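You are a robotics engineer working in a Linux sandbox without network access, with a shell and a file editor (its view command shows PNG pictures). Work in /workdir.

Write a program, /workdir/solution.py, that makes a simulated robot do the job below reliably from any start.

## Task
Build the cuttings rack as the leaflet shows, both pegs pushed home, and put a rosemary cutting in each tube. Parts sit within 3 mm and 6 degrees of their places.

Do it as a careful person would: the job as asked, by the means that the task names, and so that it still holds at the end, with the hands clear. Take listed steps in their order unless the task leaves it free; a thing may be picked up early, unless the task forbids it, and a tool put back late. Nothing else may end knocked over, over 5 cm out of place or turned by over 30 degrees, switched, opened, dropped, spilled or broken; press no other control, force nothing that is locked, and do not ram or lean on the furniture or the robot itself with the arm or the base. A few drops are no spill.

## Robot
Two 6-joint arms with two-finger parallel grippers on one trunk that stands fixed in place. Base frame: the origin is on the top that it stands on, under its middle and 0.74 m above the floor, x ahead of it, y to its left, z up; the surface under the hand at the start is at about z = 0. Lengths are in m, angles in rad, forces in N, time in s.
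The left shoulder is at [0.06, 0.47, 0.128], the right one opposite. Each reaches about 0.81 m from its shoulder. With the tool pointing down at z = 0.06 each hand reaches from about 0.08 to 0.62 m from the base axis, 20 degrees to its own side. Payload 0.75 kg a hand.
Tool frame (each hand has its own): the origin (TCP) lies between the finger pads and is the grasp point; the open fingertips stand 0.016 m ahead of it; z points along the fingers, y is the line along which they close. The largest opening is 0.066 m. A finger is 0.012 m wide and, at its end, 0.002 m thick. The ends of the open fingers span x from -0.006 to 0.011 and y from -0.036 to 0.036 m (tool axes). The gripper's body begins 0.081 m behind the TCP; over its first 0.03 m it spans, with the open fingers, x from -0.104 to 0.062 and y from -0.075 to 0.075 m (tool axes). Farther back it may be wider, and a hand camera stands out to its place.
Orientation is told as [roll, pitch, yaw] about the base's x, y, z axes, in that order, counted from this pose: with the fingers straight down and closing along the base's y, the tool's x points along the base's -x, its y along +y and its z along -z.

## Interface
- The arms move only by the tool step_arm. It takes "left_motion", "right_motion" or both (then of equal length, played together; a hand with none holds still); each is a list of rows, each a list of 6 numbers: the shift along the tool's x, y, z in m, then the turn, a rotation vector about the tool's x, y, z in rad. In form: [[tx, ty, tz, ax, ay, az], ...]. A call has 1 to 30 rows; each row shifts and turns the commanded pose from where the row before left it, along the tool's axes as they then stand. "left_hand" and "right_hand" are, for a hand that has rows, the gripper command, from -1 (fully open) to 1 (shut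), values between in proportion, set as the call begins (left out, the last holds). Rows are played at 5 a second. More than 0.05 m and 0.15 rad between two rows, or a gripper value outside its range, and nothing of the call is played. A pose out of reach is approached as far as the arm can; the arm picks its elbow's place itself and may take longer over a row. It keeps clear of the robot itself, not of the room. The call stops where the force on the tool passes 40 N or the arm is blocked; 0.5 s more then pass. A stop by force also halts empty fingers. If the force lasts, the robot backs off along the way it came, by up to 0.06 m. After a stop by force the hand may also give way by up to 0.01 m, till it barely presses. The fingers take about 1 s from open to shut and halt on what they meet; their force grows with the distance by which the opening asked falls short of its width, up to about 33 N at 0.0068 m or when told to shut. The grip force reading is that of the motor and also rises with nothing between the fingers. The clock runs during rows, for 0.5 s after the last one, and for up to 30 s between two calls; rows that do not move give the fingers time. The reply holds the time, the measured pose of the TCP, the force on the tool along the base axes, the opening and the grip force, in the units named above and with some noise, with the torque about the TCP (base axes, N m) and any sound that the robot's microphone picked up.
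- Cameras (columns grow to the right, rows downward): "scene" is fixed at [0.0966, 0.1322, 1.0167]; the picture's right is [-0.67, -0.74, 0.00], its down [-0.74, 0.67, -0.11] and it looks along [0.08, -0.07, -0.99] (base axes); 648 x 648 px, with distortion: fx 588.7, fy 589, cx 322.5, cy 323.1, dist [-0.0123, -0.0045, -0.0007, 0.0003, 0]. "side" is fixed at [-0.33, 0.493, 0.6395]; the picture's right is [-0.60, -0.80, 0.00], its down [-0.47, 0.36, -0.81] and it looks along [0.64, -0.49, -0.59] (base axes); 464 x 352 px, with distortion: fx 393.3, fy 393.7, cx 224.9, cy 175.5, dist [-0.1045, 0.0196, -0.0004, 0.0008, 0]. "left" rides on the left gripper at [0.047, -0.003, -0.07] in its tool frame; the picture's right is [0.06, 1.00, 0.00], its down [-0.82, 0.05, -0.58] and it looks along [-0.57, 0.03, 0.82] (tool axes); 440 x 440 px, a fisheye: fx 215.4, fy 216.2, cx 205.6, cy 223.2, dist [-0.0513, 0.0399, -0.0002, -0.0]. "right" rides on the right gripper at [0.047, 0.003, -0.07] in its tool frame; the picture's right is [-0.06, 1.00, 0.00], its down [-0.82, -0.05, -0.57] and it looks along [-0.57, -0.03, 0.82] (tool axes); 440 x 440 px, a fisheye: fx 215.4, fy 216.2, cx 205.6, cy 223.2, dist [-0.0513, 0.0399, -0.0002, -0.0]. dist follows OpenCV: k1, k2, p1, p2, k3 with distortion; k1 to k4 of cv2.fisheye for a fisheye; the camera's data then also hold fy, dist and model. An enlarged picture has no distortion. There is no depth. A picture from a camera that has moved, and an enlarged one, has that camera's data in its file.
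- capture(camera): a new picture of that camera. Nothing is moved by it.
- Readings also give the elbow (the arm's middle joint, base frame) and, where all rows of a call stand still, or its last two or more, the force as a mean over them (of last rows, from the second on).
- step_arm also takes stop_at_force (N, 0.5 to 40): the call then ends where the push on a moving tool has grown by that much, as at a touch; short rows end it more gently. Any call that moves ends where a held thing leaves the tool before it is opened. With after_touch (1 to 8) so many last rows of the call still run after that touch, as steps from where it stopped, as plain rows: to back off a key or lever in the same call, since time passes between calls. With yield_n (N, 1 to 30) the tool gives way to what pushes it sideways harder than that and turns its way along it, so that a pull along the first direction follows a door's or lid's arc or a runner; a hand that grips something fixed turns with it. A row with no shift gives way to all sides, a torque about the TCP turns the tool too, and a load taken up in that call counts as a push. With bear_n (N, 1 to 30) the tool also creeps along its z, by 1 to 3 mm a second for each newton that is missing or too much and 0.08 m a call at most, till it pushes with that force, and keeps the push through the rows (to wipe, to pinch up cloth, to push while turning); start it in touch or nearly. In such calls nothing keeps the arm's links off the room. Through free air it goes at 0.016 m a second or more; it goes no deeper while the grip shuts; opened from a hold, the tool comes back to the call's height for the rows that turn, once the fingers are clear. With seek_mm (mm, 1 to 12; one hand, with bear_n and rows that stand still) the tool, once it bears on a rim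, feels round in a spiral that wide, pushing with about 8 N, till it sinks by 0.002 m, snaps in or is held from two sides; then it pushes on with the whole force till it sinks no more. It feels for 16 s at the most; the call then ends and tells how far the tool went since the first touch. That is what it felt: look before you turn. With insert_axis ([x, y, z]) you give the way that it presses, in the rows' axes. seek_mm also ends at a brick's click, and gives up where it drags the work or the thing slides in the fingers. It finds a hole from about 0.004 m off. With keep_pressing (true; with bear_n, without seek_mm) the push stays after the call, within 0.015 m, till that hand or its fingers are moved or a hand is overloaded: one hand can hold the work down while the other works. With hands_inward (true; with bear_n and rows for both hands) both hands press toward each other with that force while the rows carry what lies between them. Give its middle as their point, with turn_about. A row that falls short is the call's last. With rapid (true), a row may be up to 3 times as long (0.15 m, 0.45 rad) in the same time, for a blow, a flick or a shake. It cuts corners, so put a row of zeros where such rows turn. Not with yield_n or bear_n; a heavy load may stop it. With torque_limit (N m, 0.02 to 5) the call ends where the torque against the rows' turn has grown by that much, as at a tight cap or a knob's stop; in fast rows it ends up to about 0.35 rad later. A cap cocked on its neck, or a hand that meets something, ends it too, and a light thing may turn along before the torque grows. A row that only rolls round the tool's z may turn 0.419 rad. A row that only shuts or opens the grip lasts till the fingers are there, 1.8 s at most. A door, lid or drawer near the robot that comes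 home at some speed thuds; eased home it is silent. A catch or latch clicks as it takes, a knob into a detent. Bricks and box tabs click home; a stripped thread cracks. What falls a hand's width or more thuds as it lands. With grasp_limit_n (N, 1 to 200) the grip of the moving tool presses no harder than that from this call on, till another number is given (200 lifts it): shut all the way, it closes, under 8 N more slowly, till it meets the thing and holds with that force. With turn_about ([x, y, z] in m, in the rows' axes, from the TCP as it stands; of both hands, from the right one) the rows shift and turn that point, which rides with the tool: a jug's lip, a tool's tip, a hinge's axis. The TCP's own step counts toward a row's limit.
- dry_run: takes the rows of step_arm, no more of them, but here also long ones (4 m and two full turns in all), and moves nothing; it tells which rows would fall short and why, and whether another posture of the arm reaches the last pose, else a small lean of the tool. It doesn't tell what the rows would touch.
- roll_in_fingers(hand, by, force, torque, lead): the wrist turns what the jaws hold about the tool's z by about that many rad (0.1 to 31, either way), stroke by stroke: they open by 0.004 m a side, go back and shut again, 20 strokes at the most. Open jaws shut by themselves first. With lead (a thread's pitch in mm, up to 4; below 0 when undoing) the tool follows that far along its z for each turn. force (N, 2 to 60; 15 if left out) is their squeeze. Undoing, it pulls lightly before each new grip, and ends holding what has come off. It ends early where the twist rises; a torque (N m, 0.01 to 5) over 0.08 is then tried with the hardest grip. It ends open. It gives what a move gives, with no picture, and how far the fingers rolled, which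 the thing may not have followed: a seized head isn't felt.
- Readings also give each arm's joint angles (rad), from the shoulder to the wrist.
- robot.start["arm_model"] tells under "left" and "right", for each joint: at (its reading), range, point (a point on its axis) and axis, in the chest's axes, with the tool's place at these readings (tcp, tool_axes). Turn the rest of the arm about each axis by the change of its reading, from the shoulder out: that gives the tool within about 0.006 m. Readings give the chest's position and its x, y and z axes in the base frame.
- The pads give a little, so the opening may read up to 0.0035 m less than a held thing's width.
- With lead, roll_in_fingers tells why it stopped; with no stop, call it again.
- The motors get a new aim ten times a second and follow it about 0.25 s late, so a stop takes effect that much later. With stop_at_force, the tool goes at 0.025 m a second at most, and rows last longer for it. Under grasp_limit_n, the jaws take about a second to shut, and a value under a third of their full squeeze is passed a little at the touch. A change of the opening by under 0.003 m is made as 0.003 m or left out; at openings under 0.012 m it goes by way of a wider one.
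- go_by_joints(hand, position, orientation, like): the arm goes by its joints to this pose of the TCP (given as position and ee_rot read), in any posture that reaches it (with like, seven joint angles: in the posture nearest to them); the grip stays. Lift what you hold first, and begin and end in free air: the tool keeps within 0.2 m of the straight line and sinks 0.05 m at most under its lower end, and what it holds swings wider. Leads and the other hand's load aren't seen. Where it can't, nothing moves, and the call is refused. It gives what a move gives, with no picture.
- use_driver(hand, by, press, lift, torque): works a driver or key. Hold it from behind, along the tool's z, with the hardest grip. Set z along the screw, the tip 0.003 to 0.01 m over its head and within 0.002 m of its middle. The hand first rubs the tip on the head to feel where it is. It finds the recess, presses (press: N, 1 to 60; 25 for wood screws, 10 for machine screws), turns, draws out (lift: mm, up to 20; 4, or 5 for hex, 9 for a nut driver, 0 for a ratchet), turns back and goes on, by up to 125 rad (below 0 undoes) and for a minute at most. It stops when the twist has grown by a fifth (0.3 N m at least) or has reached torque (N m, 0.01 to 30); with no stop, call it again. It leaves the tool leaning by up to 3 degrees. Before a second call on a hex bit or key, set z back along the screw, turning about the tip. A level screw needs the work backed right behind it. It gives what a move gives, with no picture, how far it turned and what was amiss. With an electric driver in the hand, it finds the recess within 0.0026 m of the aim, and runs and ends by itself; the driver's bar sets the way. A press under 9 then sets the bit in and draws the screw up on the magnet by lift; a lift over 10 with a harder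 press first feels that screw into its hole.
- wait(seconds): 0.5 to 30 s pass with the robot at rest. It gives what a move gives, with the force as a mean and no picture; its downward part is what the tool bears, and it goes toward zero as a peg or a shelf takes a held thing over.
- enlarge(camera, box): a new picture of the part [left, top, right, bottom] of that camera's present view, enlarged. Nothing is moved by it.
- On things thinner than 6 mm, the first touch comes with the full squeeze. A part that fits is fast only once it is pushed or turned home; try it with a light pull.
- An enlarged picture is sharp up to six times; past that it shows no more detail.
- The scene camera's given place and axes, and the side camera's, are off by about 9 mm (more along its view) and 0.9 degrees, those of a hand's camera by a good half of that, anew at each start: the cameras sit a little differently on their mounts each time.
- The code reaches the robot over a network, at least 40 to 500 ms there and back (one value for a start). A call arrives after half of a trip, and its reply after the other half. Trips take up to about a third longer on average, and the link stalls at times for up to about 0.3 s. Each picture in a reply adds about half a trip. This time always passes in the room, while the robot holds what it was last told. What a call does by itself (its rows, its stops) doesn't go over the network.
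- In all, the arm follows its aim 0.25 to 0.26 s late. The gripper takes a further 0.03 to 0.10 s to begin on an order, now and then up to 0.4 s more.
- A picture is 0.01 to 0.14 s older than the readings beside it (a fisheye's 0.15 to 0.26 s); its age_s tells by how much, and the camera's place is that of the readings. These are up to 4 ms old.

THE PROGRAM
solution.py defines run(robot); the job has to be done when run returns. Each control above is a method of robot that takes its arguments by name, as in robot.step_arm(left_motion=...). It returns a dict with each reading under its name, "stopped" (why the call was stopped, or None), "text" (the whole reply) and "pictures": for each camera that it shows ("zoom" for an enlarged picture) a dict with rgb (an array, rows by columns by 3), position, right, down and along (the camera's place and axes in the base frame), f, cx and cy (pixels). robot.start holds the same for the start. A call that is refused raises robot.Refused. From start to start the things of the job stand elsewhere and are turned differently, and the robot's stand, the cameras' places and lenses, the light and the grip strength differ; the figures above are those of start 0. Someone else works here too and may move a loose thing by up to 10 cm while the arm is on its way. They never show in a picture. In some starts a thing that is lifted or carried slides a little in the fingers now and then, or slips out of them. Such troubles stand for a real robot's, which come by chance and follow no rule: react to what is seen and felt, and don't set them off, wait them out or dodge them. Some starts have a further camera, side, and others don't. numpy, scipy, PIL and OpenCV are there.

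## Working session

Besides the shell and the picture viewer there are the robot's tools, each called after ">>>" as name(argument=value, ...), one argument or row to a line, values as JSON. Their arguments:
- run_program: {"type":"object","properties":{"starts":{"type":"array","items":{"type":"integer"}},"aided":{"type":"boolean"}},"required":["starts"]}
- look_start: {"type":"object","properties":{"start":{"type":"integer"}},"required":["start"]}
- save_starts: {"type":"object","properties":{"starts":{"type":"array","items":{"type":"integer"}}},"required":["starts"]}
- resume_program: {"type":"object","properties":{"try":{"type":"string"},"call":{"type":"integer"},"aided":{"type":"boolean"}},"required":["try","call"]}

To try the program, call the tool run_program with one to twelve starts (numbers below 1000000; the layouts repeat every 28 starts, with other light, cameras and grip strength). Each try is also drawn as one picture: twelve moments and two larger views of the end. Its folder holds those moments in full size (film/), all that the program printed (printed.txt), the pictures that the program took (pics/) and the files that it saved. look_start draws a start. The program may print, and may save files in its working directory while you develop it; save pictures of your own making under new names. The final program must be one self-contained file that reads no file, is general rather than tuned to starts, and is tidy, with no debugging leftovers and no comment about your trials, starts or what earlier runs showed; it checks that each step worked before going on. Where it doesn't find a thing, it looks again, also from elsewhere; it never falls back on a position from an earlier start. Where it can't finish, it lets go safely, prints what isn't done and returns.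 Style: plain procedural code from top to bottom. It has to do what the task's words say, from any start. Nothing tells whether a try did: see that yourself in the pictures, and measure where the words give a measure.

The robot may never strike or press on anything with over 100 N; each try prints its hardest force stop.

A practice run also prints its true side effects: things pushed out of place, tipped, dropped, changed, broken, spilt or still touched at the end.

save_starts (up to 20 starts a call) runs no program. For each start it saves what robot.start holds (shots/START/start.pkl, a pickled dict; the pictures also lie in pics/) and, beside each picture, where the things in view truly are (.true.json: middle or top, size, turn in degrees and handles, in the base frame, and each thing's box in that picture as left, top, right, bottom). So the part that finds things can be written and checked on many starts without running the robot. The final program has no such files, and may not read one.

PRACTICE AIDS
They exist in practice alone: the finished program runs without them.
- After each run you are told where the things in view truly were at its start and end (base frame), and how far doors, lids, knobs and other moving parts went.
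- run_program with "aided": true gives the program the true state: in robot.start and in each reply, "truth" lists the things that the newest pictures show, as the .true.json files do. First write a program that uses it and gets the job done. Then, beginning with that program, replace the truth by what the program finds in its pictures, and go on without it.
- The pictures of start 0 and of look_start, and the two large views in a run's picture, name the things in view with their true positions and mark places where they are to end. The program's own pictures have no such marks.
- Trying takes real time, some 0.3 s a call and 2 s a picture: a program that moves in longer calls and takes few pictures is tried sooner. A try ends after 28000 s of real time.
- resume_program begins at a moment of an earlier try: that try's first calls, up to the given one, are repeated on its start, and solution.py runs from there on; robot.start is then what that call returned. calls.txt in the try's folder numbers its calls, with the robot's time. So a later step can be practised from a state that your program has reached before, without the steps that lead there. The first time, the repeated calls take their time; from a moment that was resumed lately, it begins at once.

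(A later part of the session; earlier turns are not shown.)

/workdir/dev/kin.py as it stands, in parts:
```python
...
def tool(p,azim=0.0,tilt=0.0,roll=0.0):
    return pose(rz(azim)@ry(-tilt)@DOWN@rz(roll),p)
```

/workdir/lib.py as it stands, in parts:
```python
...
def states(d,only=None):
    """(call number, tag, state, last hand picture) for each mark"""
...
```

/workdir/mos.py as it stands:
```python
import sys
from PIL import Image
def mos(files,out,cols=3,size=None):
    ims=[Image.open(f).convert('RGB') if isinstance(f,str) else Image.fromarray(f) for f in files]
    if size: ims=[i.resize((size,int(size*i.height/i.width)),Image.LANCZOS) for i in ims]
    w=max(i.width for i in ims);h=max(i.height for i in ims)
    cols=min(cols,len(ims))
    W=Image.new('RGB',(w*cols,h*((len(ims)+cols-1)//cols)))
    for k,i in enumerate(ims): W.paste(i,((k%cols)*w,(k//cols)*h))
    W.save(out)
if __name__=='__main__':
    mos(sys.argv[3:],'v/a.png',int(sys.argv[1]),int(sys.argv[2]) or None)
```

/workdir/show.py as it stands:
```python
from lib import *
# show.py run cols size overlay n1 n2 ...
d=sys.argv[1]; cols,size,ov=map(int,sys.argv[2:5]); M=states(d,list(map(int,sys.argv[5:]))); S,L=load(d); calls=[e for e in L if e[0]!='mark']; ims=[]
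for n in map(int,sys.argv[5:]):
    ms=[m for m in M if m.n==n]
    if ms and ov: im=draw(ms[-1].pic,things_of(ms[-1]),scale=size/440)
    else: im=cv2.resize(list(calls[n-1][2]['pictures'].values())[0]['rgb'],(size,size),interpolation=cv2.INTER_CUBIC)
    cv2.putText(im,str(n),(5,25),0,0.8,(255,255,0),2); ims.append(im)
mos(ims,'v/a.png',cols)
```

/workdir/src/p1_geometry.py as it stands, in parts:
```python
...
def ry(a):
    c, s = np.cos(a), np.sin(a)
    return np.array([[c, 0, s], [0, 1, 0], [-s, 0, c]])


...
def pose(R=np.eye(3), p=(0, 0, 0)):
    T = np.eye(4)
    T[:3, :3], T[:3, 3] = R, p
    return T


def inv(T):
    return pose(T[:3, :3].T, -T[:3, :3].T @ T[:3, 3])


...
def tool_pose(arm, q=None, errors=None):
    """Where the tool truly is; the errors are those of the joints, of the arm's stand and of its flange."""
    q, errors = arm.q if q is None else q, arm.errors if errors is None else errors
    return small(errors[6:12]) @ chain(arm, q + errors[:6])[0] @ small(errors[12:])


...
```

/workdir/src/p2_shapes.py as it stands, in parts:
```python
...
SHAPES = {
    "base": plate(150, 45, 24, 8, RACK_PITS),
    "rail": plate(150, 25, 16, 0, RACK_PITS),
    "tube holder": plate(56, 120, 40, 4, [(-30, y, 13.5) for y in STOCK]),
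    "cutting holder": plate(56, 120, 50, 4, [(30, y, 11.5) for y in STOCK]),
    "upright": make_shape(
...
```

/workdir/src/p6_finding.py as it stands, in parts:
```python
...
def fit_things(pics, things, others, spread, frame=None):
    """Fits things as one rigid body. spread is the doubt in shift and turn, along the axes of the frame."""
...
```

View /workdir/v/a.png

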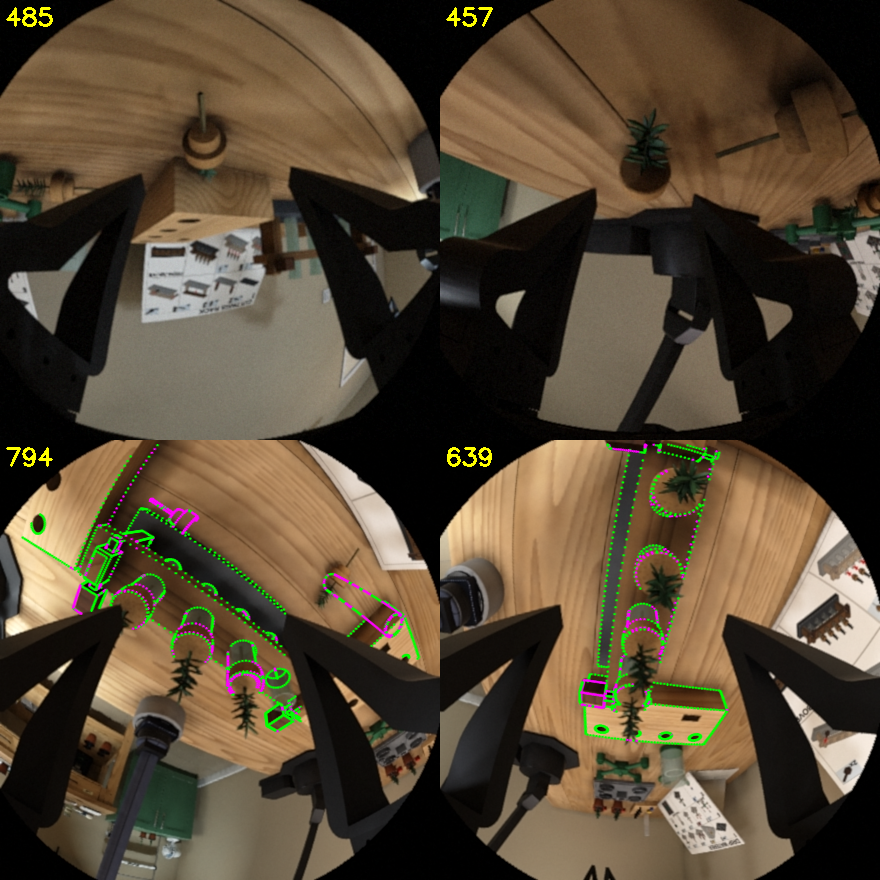

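```bash
cd /workdir; grep -c caught runs/019*/debug.txt | tr '\n' ' '; grep -h caught runs/019*/debug.txt | tr '\n' '|'; echo; grep -B34 -m1 'setback a cutting' runs/019_start9/debug.txt | grep -v rack| cut -c1-125; grep -B4 'straight line' runs/019_start3/debug.txt | cut -c1-130; grep -h -A12 ' press ' runs/019*/debug.txt | grep -e press -e push -e 'seat peg' | cut -c1-100 | head -40
```

```text
runs/019_start11/debug.txt:1 runs/019_start18/debug.txt:4 runs/019_start2/debug.txt:2 runs/019_start3/debug.txt:2 runs/019_start8/debug.txt:11 runs/019_start9/debug.txt:6 68 t172 caught upright 14.17|195 t361 caught peg 39.98|276 t489 caught peg 39.00|337 t597 caught tube 88.32|390 t671 caught tube 88.51|145 t356 caught rail 16.30|343 t752 caught tube 88.05|208 t415 caught peg 39.21|386 t749 caught tube 11.97|133 t260 caught rail 15.91|141 t271 caught rail 16.35|202 t366 caught peg 48.98|312 t555 caught tube 88.45|359 t617 caught tube 87.98|409 t684 caught tube 91.29|419 t697 caught tube 91.59|464 t756 caught tube 89.24|471 t765 caught tube 88.11|480 t776 caught tube 87.31|617 t1059 caught tube 12.40|138 t324 caught rail 17.06|295 t682 caught peg 49.99|541 t1182 caught cutting 7.15|610 t1358 caught cutting 33.52|625 t1388 caught cutting 33.81|640 t1417 caught cutting 33.44|
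532 t1162 grip cutting [0.27, 0.4] 35 [-2.34 -0.01 -0.88] [0.02 5.02 0.02]
534 t1170 grip cutting [0.26, 0.46] 37 [ 2.6  -0.17  6.06] [-0.03  2.41 -0.01]
534 t1170 taker 0.50 53 [-0.59  0.03  0.01 -0.    0.01  0.  ]
535 t1174 bring 22.00 F [0.09 1.29 1.75] [1.75 1.38] [ 0.88 -0.48  1.3 ]
536 t1174 grip cutting [0.44, 0.44] 38 [-0.75 -0.19  1.69] [ 0.   -0.43 -0.02]
536 t1174 taker 0.50 3 [-0.03  0.24  0.   -0.   -0.    0.  ]
537 t1177 bring 17.00 F [0.   0.5  0.03] [0.03 0.52] [-2.27  1.48  2.5 ]
538 t1179 bring 13.00 F [-0.36 -0.41 -0.02] [-0.02  0.55] [ 2.12 -2.99 -0.9 ]
539 t1181 bring 7.00 T [-0.34 -0.72  2.67] [2.67 0.8 ] [-0.97  1.56  2.4 ]
540 t1182 bring 3.00 T [-0.79  0.09  4.94] [4.94 0.86] [-0.25  1.62  3.5 ]
541 t1182 grip cutting [0.41, 0.48] 62 [0.81 0.39 0.21] [-0.05 -5.56  0.01]
541 t1182 caught cutting 7.15
542 t1186 bring 22.00 T [-0.43  0.14  3.55] [3.55 0.5 ] [-4.26  7.82  1.2 ]
543 t1186 grip cutting [0.5, 0.48] 60 [0.2  0.13 0.12] [0.02 0.24 0.04]
543 t1186 taker 0.30 16 [-0.2   0.36  0.01  0.   -0.    0.  ]
544 t1189 bring 17.00 F [-0.14  0.82  1.57] [1.57 0.88] [-0.13  2.47  1.7 ]
545 t1191 bring 13.00 F [0.66 0.63 2.19] [2.19 0.97] [-0.17  1.57  2.4 ]
546 t1193 bring 7.00 T [ 0.56  0.65 -0.07] [-0.07  0.87] [-0.51  1.99  2.7 ]
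547 t1195 bring 3.00 T [-0.23  1.04  1.52] [1.52 1.09] [-0.84  1.37  3.8 ]
548 t1195 grip cutting [0.47, 0.47] 38 [-0.98 -0.29  0.7 ] [ 0.04  6.57 -0.02]
549 t1198 bring 3.00 T [ 0.24 -0.28  1.89] [1.89 0.41] [ 3.85 -4.84  0.7 ]
550 t1200 bring -2.00 T [-0.71  0.99  4.89] [4.89 1.31] [-0.17  2.6   7.7 ]
551 t1200 grip cutting [0.34, 0.29] 37 [ 1.87 -0.24  1.33] [ 0.05  0.5  -0.  ]
552 t1203 bring -5.00 T [-1.7   1.49  7.28] [7.28 2.44] [-3.21  5.18  6.9 ]
553 t1203 grip cutting [0.42, 0.31] 34 [ 0.42 -0.18  0.32] [ 0.01 -0.34 -0.03]
558 t1211 seat cutting [0.0, -0.04, -0.04] [-1.22 -0.4  -0.05] [-0.02 -0.03 -0.  ]
562 t1225 seat cutting [0.0, -0.04, -0.04] [ 1.68 -0.69 -0.64] [ 0.01  0.07 -0.  ]
567 t1241 seat cutting [0.0, -0.04, -0.04] [-0.62 -0.65 -0.34] [ 0.03 -0.05  0.  ]
567 t1241 setback a cutting does not sit in its place
701 t1412 grip tube [0.29, 0.25] 183 [-1.23  0.02 -1.19] [-0.5  -1.57  0.12]
703 t1419 grip tube [0.23, 0.23] 84 [ 7.9   0.58 -5.6 ] [  0.11 -33.54  -0.01]
703 t1419 rack 0.64 367 [-0.59  0.33  0.05 -0.01  0.01 -0.03]
703 t1419 taker 0.67 166 [-0.25  0.09  0.04  0.   -0.03 -0.01]
703 t1419 setback the right arm cannot follow a straight line there
303 t524 press left 0.05 [0]
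308 t539 seat peg [0.59, 0.43, 0.32] [ 0.37 -2.01  0.85] [0.23 0.37 0.12]
308 t539 press right 1.07 [3]
314 t558 seat peg [0.62, 0.44, 0.32] [-0.15 -1.71  0.74] [ 0.19 -0.18  0.02]
242 t537 press left 0.03 [0]
247 t554 seat peg [0.57, 0.42, 0.25] [-0.7  -1.93  0.8 ] [0.31 0.15 0.03]
247 t554 press left 0.18 [1]
250 t561 seat peg [0.63, 0.56, 0.37] [-0.68 -1.86  2.52] [ 0.32  0.27 -0.  ]
255 t576 push 1.26 [-0.31  0.56  0.78]
256 t578 push -1.50 [-0.03  0.13 -0.63]
257 t580 push 4.00 [-2.48  0.86  4.4 ]
260 t585 seat peg [0.59, 0.49, 0.29] [-0.57 -1.49  0.49] [0.15 0.19 0.02]
260 t585 press left 0.03 [0]
263 t593 seat peg [0.58, 0.46, 0.25] [-0.39 -1.87  1.02] [0.31 0.14 0.02]
268 t607 push 0.51 [-0.09 -0.01  0.08]
269 t609 push -1.50 [ 0.48  0.42 -1.89]
270 t612 push 4.00 [ 0.24 -2.09  3.34]
273 t616 seat peg [0.58, 0.46, 0.3] [-0.47 -1.57  0.56] [0.23 0.03 0.02]
273 t616 press left 0.18 [1]
276 t624 seat peg [0.61, 0.5, 0.35] [-0.51 -1.86  0.51] [ 0.06  0.14 -0.01]
276 t624 press left 0.03 [0]
279 t631 seat peg [0.54, 0.43, 0.28] [-0.59 -1.44  0.64] [ 0.24 -0.18 -0.09]
279 t631 press left 0.18 [1]
282 t639 seat peg [0.57, 0.46, 0.36] [-0.32 -1.61  0.59] [0.19 0.19 0.14]
233 t452 press left 0.05 [0]
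239 t472 seat peg [0.59, 0.47, 0.31] [ 0.13 -1.3   1.16] [ 0.35  0.1  -0.1 ]
244 t485 push 0.58 [ 0.45 -1.33  0.31]
245 t486 push -1.50 [ 0.68 -0.68 -1.06]
246 t488 push 4.00 [ 0.41 -2.27  4.16]
249 t493 seat peg [0.58, 0.43, 0.29] [ 0.13 -1.36  0.56] [ 0.37  0.06 -0.02]
249 t493 press right 0.18 [1]
255 t512 seat peg [0.65, 0.55, 0.31] [-0.82 -1.86  0.65] [ 0.22  0.05 -0.02]
255 t512 press left 0.05 [0]
261 t532 seat peg [0.56, 0.44, 0.31] [ 0.04 -1.49  0.59] [ 0.33  0.09 -0.03]
261 t532 press right 0.18 [1]
267 t552 seat peg [0.66, 0.55, 0.32] [-0.71 -1.54  0.69] [ 0.37  0.21 -0.04]
277 t478 press left 0.05 [0]
283 t497 seat peg [0.56, 0.45, 0.29] [ 0.13 -1.71  0.84] [ 0.16 -0.04 -0.01]
283 t497 press right 0.19 [1]
289 t516 seat peg [0.53, 0.42, 0.26] [-0.26 -1.24  0.43] [ 0.31  0.08 -0.04]
```

```bash
cd /workdir; grep -e 'plan cutting' runs/019*/debug.txt | cut -c10-110 | awk '!s[$1 $5 $7]++' | head -30; grep 'grip cutting' runs/019_start{2,3,8,18}/debug.txt | cut -c10-100 | awk 'NR%5==0' | head -16; python show.py 019_start9 3 440 1 532 534 551 558 562 567
```

```text
start18/debug.txt:497 t817 plan cutting left 1.18 75.00 None
start18/debug.txt:529 t869 plan cutting right 1.63 60.00 None
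start18/debug.txt:567 t941 plan cutting None 30.00 None ('right', np.float64(1.105345578583568))
start18/debug.txt:591 t998 plan cutting right 0.86 60.00 None
start18/debug.txt:624 t1048 plan cutting None 30.00 None ('right', np.float64(24.993560436300534))
start18/debug.txt:656 t1127 plan cutting None 30.00 None ('right', np.float64(22.816021092000568))
start18/debug.txt:694 t1228 plan cutting None 30.00 None ('right', np.float64(24.893638930269603))
start18/debug.txt:714 t1277 plan cutting right 28.57 45.00 ('right', np.float64(24.26934313643517))
start18/debug.txt:747 t1365 plan cutting right 25.94 45.00 None
start18/debug.txt:778 t1453 plan cutting right 27.44 45.00 None
start18/debug.txt:795 t1506 plan cutting right 28.94 45.00 ('right', np.float64(26.481352802895724))
start2/debug.txt:451 t942 plan cutting left 0.34 45.00 None
start2/debug.txt:480 t998 plan cutting right 10.44 60.00 ('right', np.float64(2.610757102399769))
start2/debug.txt:507 t1084 plan cutting right 10.45 60.00 ('right', np.float64(2.5982540641728447))
start2/debug.txt:527 t1149 plan cutting right 10.45 60.00 ('right', np.float64(2.634180308820394))
start2/debug.txt:544 t1202 plan cutting right 10.45 60.00 ('right', np.float64(2.589189757869073))
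start2/debug.txt:569 t1292 plan cutting right 10.43 60.00 ('right', np.float64(2.7074484996024104))
start2/debug.txt:589 t1356 plan cutting right 10.45 60.00 ('right', np.float64(2.6290112355667157))
start2/debug.txt:609 t1424 plan cutting right 10.45 60.00 ('right', np.float64(2.6334154232488816))
start2/debug.txt:631 t1499 plan cutting right 10.46 60.00 ('right', np.float64(2.5956425648771977))
start3/debug.txt:445 t840 plan cutting right 1.69 60.00 None
start3/debug.txt:477 t909 plan cutting right 5.49 60.00 ('right', np.float64(1.2568992289632352))
start3/debug.txt:500 t958 plan cutting left 1.05 45.00 None
start3/debug.txt:531 t1020 plan cutting right 5.49 60.00 ('right', np.float64(1.841755550413189))
start3/debug.txt:556 t1078 plan cutting right 1.70 60.00 None
start3/debug.txt:585 t1127 plan cutting right 3.15 75.00 None
start8/debug.txt:503 t808 plan cutting right 1.09 60.00 None
start8/debug.txt:535 t864 plan cutting right 8.39 60.00 None
start8/debug.txt:636 t1083 plan cutting right 9.89 60.00 None
start8/debug.txt:660 t1156 plan cutting right 11.39 60.00 ('left', np.float64(9.212886324563424))
start2/debug.txt:475 t989 grip cutting [0.41, 0.45] 36 [ 0.26 -0.03 -0.06] [-0.01  2.32 -0.
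start3/debug.txt:472 t902 grip cutting [0.81, 0.8] 60 [-0.08 -0.05  0.13] [ 0.   -0.39  0.0
start3/debug.txt:518 t1001 grip cutting [0.67, 0.64] 62 [ 0.05  0.03 -0.04] [-0.06 -0.07 -0
start3/debug.txt:568 t1098 grip cutting [0.62, 0.62] 87 [ 0.89  0.1  -0.07] [ 0.04 -0.1   0
start3/debug.txt:597 t1149 grip cutting [0.79, 0.76] 118 [ 0.46  0.02 -0.19] [ 0.08 -0.95  
start8/debug.txt:517 t836 grip cutting [0.6, 0.58] 92 [-0.14 -0.05 -0.96] [-0.11 -0.42 -0.1
start8/debug.txt:673 t1187 grip cutting [0.71, 0.7] 160 [-0.8   0.13 -1.96] [ 0.14 -1.35  0
start8/debug.txt:709 t1260 grip cutting [0.57, 0.57] 65 [-0.34  0.16  0.17] [-0.    0.27  0
start8/debug.txt:743 t1331 grip cutting [0.72, 0.72] 62 [-0.08  0.04  0.06] [-0.02 -0.91 -0
start18/debug.txt:521 t859 grip cutting [0.53, 0.71] 65 [ 0.97  0.01 -0.5 ] [ 0.01 -2.94  0
start18/debug.txt:553 t918 grip cutting [0.79, 0.6] 36 [ 0.2   0.02 -0.22] [ 0.03 -0.12  0.
start18/debug.txt:603 t1016 grip cutting [0.62, 0.46] 37 [0.43 0.02 0.46] [ 0.01 -1.95  0.0
```

View /workdir/v/a.png

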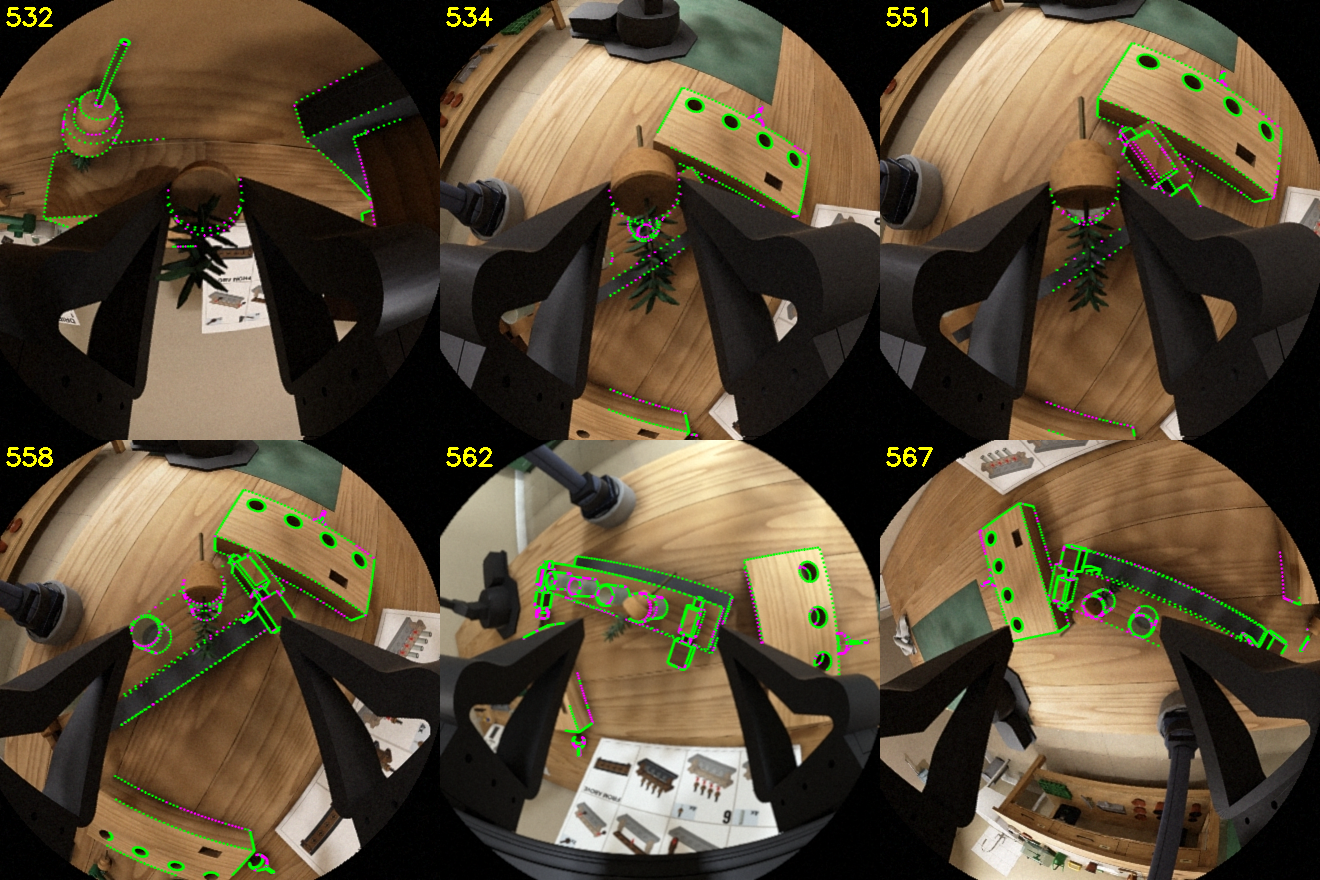

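```bash
cd /workdir; cat > q5.py <<'EOF'
from lib import *
kind=sys.argv[1]; every=int(sys.argv[2])
for d in sys.argv[3:]:
    ns=sorted({m.n for m in states(d,[]) if m.tag[0]=='grip' and m.tag[1]==kind})[::every]
    for m in [m for m in states(d,ns) if m.n in ns and m.tag[0]=='grip']:
        arm=m.arm; pic=m.pic; tool=tool_pose(arm,pic.q); pad=tool@pose(p=arm.hold.pad); O=[(SHAPES[k],P) for k,s,P in m.state['parts'] if s in('loose','set')]
        t=time.time(); out=[]
        for swing in np.arange(-1.5,1.6,0.25):
            T=pad@pose(ry(swing))@inv(pad)@tool@arm.in_tool
            fit=fit_things([pic],[(SHAPES[kind],T)],O,np.array([0.004,0.0007,0.004,0.015,0.12,0.015]),pad)
            out.append((fit.support*min(1,fit.count/40),fit.count,np.degrees(swing+fit.x[4]*0.12)))
        near=max(o for o in out if abs(o[2])<10) if any(abs(o[2])<10 for o in out) else (0,0,0); far=max(o for o in out if abs(o[2])>=10)
        print(d[4:],m.n,'lean %.0f'%np.degrees(np.arctan2(arm.in_tool[0,2],-arm.in_tool[2,2])),'near %.2f %d %.0f'%near,'far %.2f %d %.0f'%far,'%.1fs'%(time.time()-t),'<<<' if far[0]>near[0]-0.05 else '')
EOF
python q5.py cutting 3 019_start9 019_start2 019_start18 019_start3
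```

```text
start9 532 lean 45 near 0.41 37 3 far 0.58 59 37 1.1s <<<
start9 541 lean 38 near 0.48 62 -5 far 0.66 120 64 1.1s <<<
start9 551 lean 37 near 0.39 43 0 far 0.73 130 79 1.1s <<<
start9 601 lean 90 near 0.85 121 -0 far 0.45 187 -62 1.2s 
start9 612 lean 102 near 0.40 146 -1 far 0.39 126 48 1.3s <<<
start9 640 lean 108 near 0.33 136 10 far 0.37 180 -41 1.1s <<<
start2 463 lean 45 near 0.46 36 4 far 0.51 116 68 1.1s <<<
start2 472 lean 42 near 0.40 34 2 far 0.44 121 57 1.1s <<<
start18 509 lean 75 near 0.60 117 1 far 0.43 62 68 1.1s 
start18 521 lean 72 near 0.73 64 -4 far 0.39 121 88 1.1s 
start18 546 lean 61 near 0.80 67 -1 far 0.56 35 17 1.1s 
start18 556 lean 62 near 0.80 67 -0 far 0.58 36 17 1.1s 
start18 583 lean 90 near 0.75 115 -0 far 0.42 170 -56 1.2s 
start18 608 lean 61 near 0.79 68 -0 far 0.56 98 62 1.1s 
start3 459 lean 60 near 0.74 85 0 far 0.46 118 75 1.0s 
start3 469 lean 60 near 0.82 60 -1 far 0.47 116 76 1.1s 
start3 492 lean -105 near 0.72 192 -0 far 0.46 197 17 1.4s 
start3 518 lean 46 near 0.67 62 -0 far 0.37 86 55 1.2s 
start3 546 lean 75 near 0.76 118 -0 far 0.47 86 79 1.1s 
start3 570 lean 60 near 0.79 85 0 far 0.46 119 76 1.2s 
start3 580 lean 60 near 0.80 59 -2 far 0.53 53 15 1.1s 
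start3 601 lean 76 near 0.81 94 -1 far 0.38 179 -59 1.1s 
```

```bash
cd /workdir; awk '$1>=585 && $1<=650' runs/019_start9/debug.txt | grep -v -e seat -e 'rack 0' | cut -c1-125 | head -30; python show.py 019_start2 1 440 1 463; cp v/a.png v/b1.png;  python show.py 019_start9 3 440 1 601 610 640; python - <<'EOF'
import cv2,numpy as np
cv2.imwrite('v/a.png',np.hstack([cv2.imread(f'v/{n}.png') for n in('b1','a')]))
EOF
```

```text
586 t1302 plan cutting right 1.56 90.00 None
589 t1311 look cutting 0.74 [-0.07  0.27 -0.08] [-0.15 -0.24  0.15]
592 t1316 look cutting 0.77 [-0.27 -0.17  0.47] [-0.02 -0.04 -0.08]
595 t1323 arrive [ 0.02 -0.47 -0.3 ]
596 t1325 closed 27.90
598 t1328 grip cutting [0.8, 0.78] 122 [-0.03  0.02 -0.35] [0.   0.24 0.24]
601 t1340 grip cutting [0.85, 0.83] 121 [ 0.04 -0.04 -0.04] [-0.   -0.14  0.14]
601 t1340 taker 0.50 107 [ 0.32  0.76  0.05 -0.   -0.    0.  ]
602 t1344 bring 22.00 F [ 0.81  1.7  11.21] [11.21  2.03] [ 0.64 -0.19  6.1 ]
603 t1344 grip cutting [0.32, 0.73] 127 [ 6.93  0.11 -0.47] [  0.09 -20.88  -0.49]
603 t1344 taker 0.37 115 [-0.28 -0.02  0.06  0.01 -0.02  0.  ]
604 t1348 bring 17.00 F [2.01 1.19 5.63] [5.63 2.3 ] [ 1.77 -3.21  8.9 ]
605 t1350 bring 13.00 F [1.14 2.11 9.71] [9.71 2.48] [ 1.82 -5.05 12.5 ]
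606 t1352 bring 22.00 F [-0.06 -0.48  1.1 ] [1.1  0.43] [-0.31  7.35  2.5 ]
607 t1354 bring 17.00 F [1.29 0.34 5.71] [5.71 1.24] [ 1.33 -5.13 14.2 ]
608 t1356 bring 13.00 F [0.87 0.46 9.54] [9.54 0.94] [ 1.07 -3.08 18.4 ]
609 t1358 bring 7.00 T [ 0.87  1.25 15.21] [15.22  1.64] [ 1.98 -5.89 22.2 ]
610 t1358 grip cutting [0.31, 0.31] 143 [ 6.63  0.07 11.23] [-0.02  8.56  0.09]
610 t1358 caught cutting 33.52
611 t1362 bring 22.00 T [-1.29  0.04 11.1 ] [11.11  1.37] [-1.33  5.84 12.  ]
612 t1362 grip cutting [0.33, 0.31] 163 [0.24 0.96 1.11] [-0.03  1.08 -0.67]
612 t1362 taker 0.38 128 [ 0.9  -0.64 -0.44  0.    0.01  0.  ]
613 t1365 bring 17.00 F [ 1.01  2.29 17.43] [17.43  2.65] [ 0.08 -6.65 22.7 ]
614 t1367 bring 13.00 F [ 0.72  2.33 21.23] [21.23  2.72] [ 0.16 -1.98 31.2 ]
615 t1369 bring 22.00 F [ 0.74  2.41 12.14] [12.15  2.69] [ 0.92 -0.63 28.8 ]
616 t1372 bring 17.00 F [ 0.98  2.73 17.14] [17.15  3.01] [-0.53  2.04 32.8 ]
617 t1374 bring 13.00 F [ 1.16  3.3  20.89] [20.9   3.58] [ 0.02  3.18 35.7 ]
618 t1376 bring 22.00 F [ 1.21  3.63 11.88] [11.89  3.82] [-0.35 -0.78 28.9 ]
619 t1378 bring 17.00 F [ 1.22  4.74 16.95] [16.95  4.91] [ 1.2  -5.93 33.5 ]
620 t1380 bring 13.00 F [ 1.45  3.43 21.01] [21.01  3.81] [-0.73  1.12 34.  ]
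```

View /workdir/v/a.png

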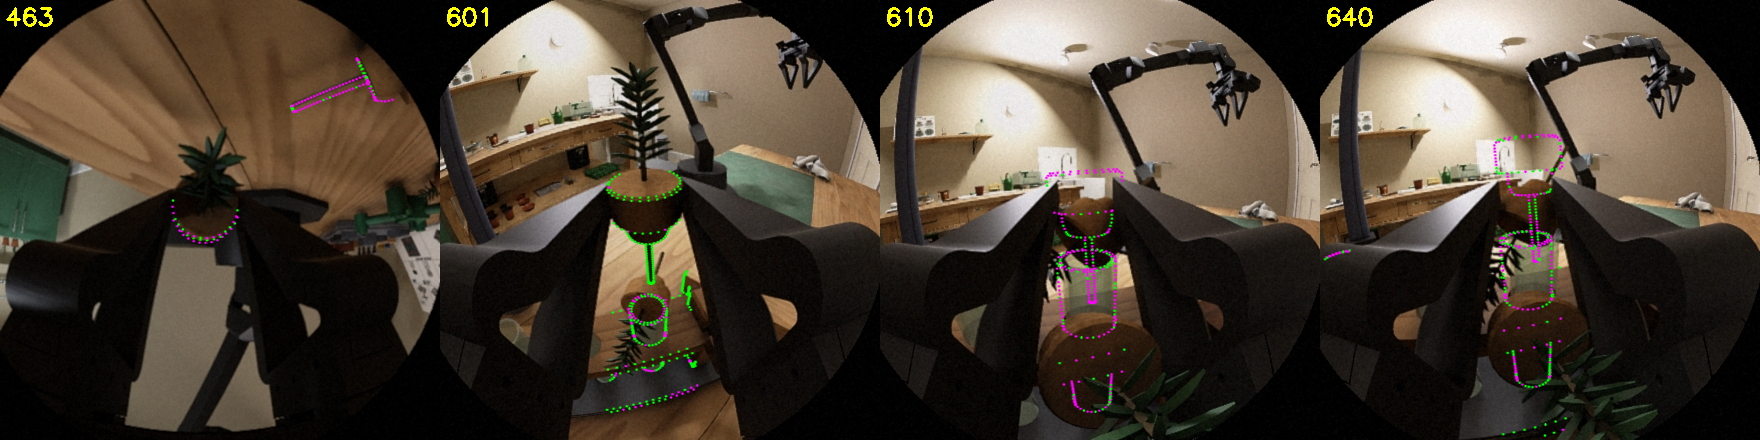

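```bash
cd /workdir; (python q5.py tube 9 019_start9 019_start2 019_start8; python q5.py peg 4 019_start9 019_start8) | cut -c1-80 > v/t1.txt & (python q5.py upright 4 019_start9 019_start2; python q5.py rail 6 019_start8 019_start9) > v/t2.txt; wait; cat v/t1.txt v/t2.txt; grep -B9 -A3 'caught peg 4[89]' runs/019_start8/debug.txt | cut -c1-120
```

```text
start9 375 lean -15 near 0.66 175 -0 far 0.32 159 13 2.3s 
start9 417 lean -14 near 0.70 172 -1 far 0.32 81 -66 2.1s 
start9 462 lean 1 near 0.71 143 -0 far 0.28 92 -38 2.1s 
start9 508 lean 0 near 0.58 111 -2 far 0.31 94 87 2.0s 
start2 294 lean 0 near 0.64 148 -1 far 0.35 156 15 2.3s 
start2 336 lean -0 near 0.70 155 1 far 0.30 80 -50 2.5s 
start2 381 lean 0 near 0.64 170 0 far 0.38 180 -75 2.2s 
start2 423 lean -1 near 0.63 174 0 far 0.29 80 -24 2.0s 
start8 303 lean -15 near 0.58 162 -1 far 0.36 111 -73 1.9s 
start8 333 lean -14 near 0.77 77 1 far 0.41 84 29 1.9s 
start8 378 lean -14 near 0.64 72 1 far 0.47 57 -37 1.8s 
start8 426 lean -0 near 0.52 143 -0 far 0.41 90 -24 1.9s 
start8 471 lean 1 near 0.56 135 -0 far 0.39 92 -54 2.4s 
start8 603 lean -0 near 0.73 136 0 far 0.51 179 11 2.6s 
start8 849 lean -17 near 0.78 172 -0 far 0.45 71 -33 1.8s 
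start9 243 lean -105 near 0.79 181 -0 far 0.57 163 -50 1.2s 
start9 258 lean -106 near 0.77 119 0 far 0.64 127 -12 1.3s 
start9 286 lean -90 near 0.79 156 0 far 0.55 44 57 1.2s 
start9 303 lean -93 near 0.80 124 3 far 0.57 44 55 1.2s 
start8 188 lean -45 near 0.80 137 -0 far 0.50 94 -82 1.0s 
start8 204 lean -48 near 0.50 135 1 far 0.47 157 46 1.0s <<<
start8 224 lean -59 near 0.49 77 6 far 0.61 45 87 1.1s <<<
start8 251 lean -90 near 0.75 157 0 far 0.54 140 -12 1.2s 
start8 271 lean -91 near 0.65 108 -0 far 0.50 65 -37 1.2s 
start9 56 lean 0 near 0.70 145 -0 far 0.47 92 -43 2.5s 
start9 68 lean -0 near 0.83 145 0 far 0.46 94 -21 2.4s 
start9 98 lean 0 near 0.65 146 0 far 0.48 103 -51 2.8s 
start2 59 lean 0 near 0.74 157 -0 far 0.51 119 84 2.3s 
start2 71 lean 0 near 0.75 158 0 far 0.42 86 -37 2.6s 
start2 104 lean -15 near 0.78 185 -0 far 0.42 78 -37 2.7s 
start8 119 lean 0 near 0.85 276 0 far 0.37 188 74 3.8s 
start8 141 lean 0 near 0.84 257 0 far 0.41 142 71 3.7s 
start9 118 lean -15 near 0.88 238 0 far 0.33 158 37 3.8s 
start9 143 lean -15 near 0.85 208 0 far 0.31 134 52 3.5s 
194 t355 bring 45.00 F [-0.02  0.71  1.8 ] [1.8  1.01] [-0.11  4.6   4.01]
195 t357 bring 54.00 F [-0.28 -1.84 -1.56] [-1.56  2.07] [ 0.2  -3.77 -1.29]
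196 t358 bring 49.00 F [-0.7   0.54 -0.01] [-0.01  0.98] [-2.1  -2.02  0.85]
197 t360 bring 45.00 F [-0.29  0.91  1.72] [1.72 1.22] [-1.51  3.7   4.29]
198 t362 bring 54.00 F [ 0.62 -1.85 -0.64] [-0.64  2.02] [ 0.5  -5.18 -0.83]
199 t363 bring 49.00 F [-0.16  0.15 -0.33] [-0.33  0.12] [ 1.   -1.62  0.66]
200 t365 bring 45.00 F [-0.43  1.07  1.47] [1.47 0.99] [0.39 3.7  4.19]
201 t366 bring 41.00 T [0.29 1.61 3.54] [3.54 1.81] [-2.31  3.86  9.79]
202 t366 grip peg [0.62, 0.59] 135 [0.03 0.05 0.44] [ 0.26 -0.97 -0.25]
202 t366 caught peg 48.98
203 t368 bring 54.00 T [ 0.61 -1.15 -2.84] [-2.84  1.4 ] [ 1.1  -3.57 -1.19]
204 t368 grip peg [0.5, 0.4] 126 [-0.07  0.02 -0.22] [-0.03  1.05  0.  ]
204 t368 rack 0.79 774 [-0.19  0.15 -0.02  0.05  0.   -0.04]
```

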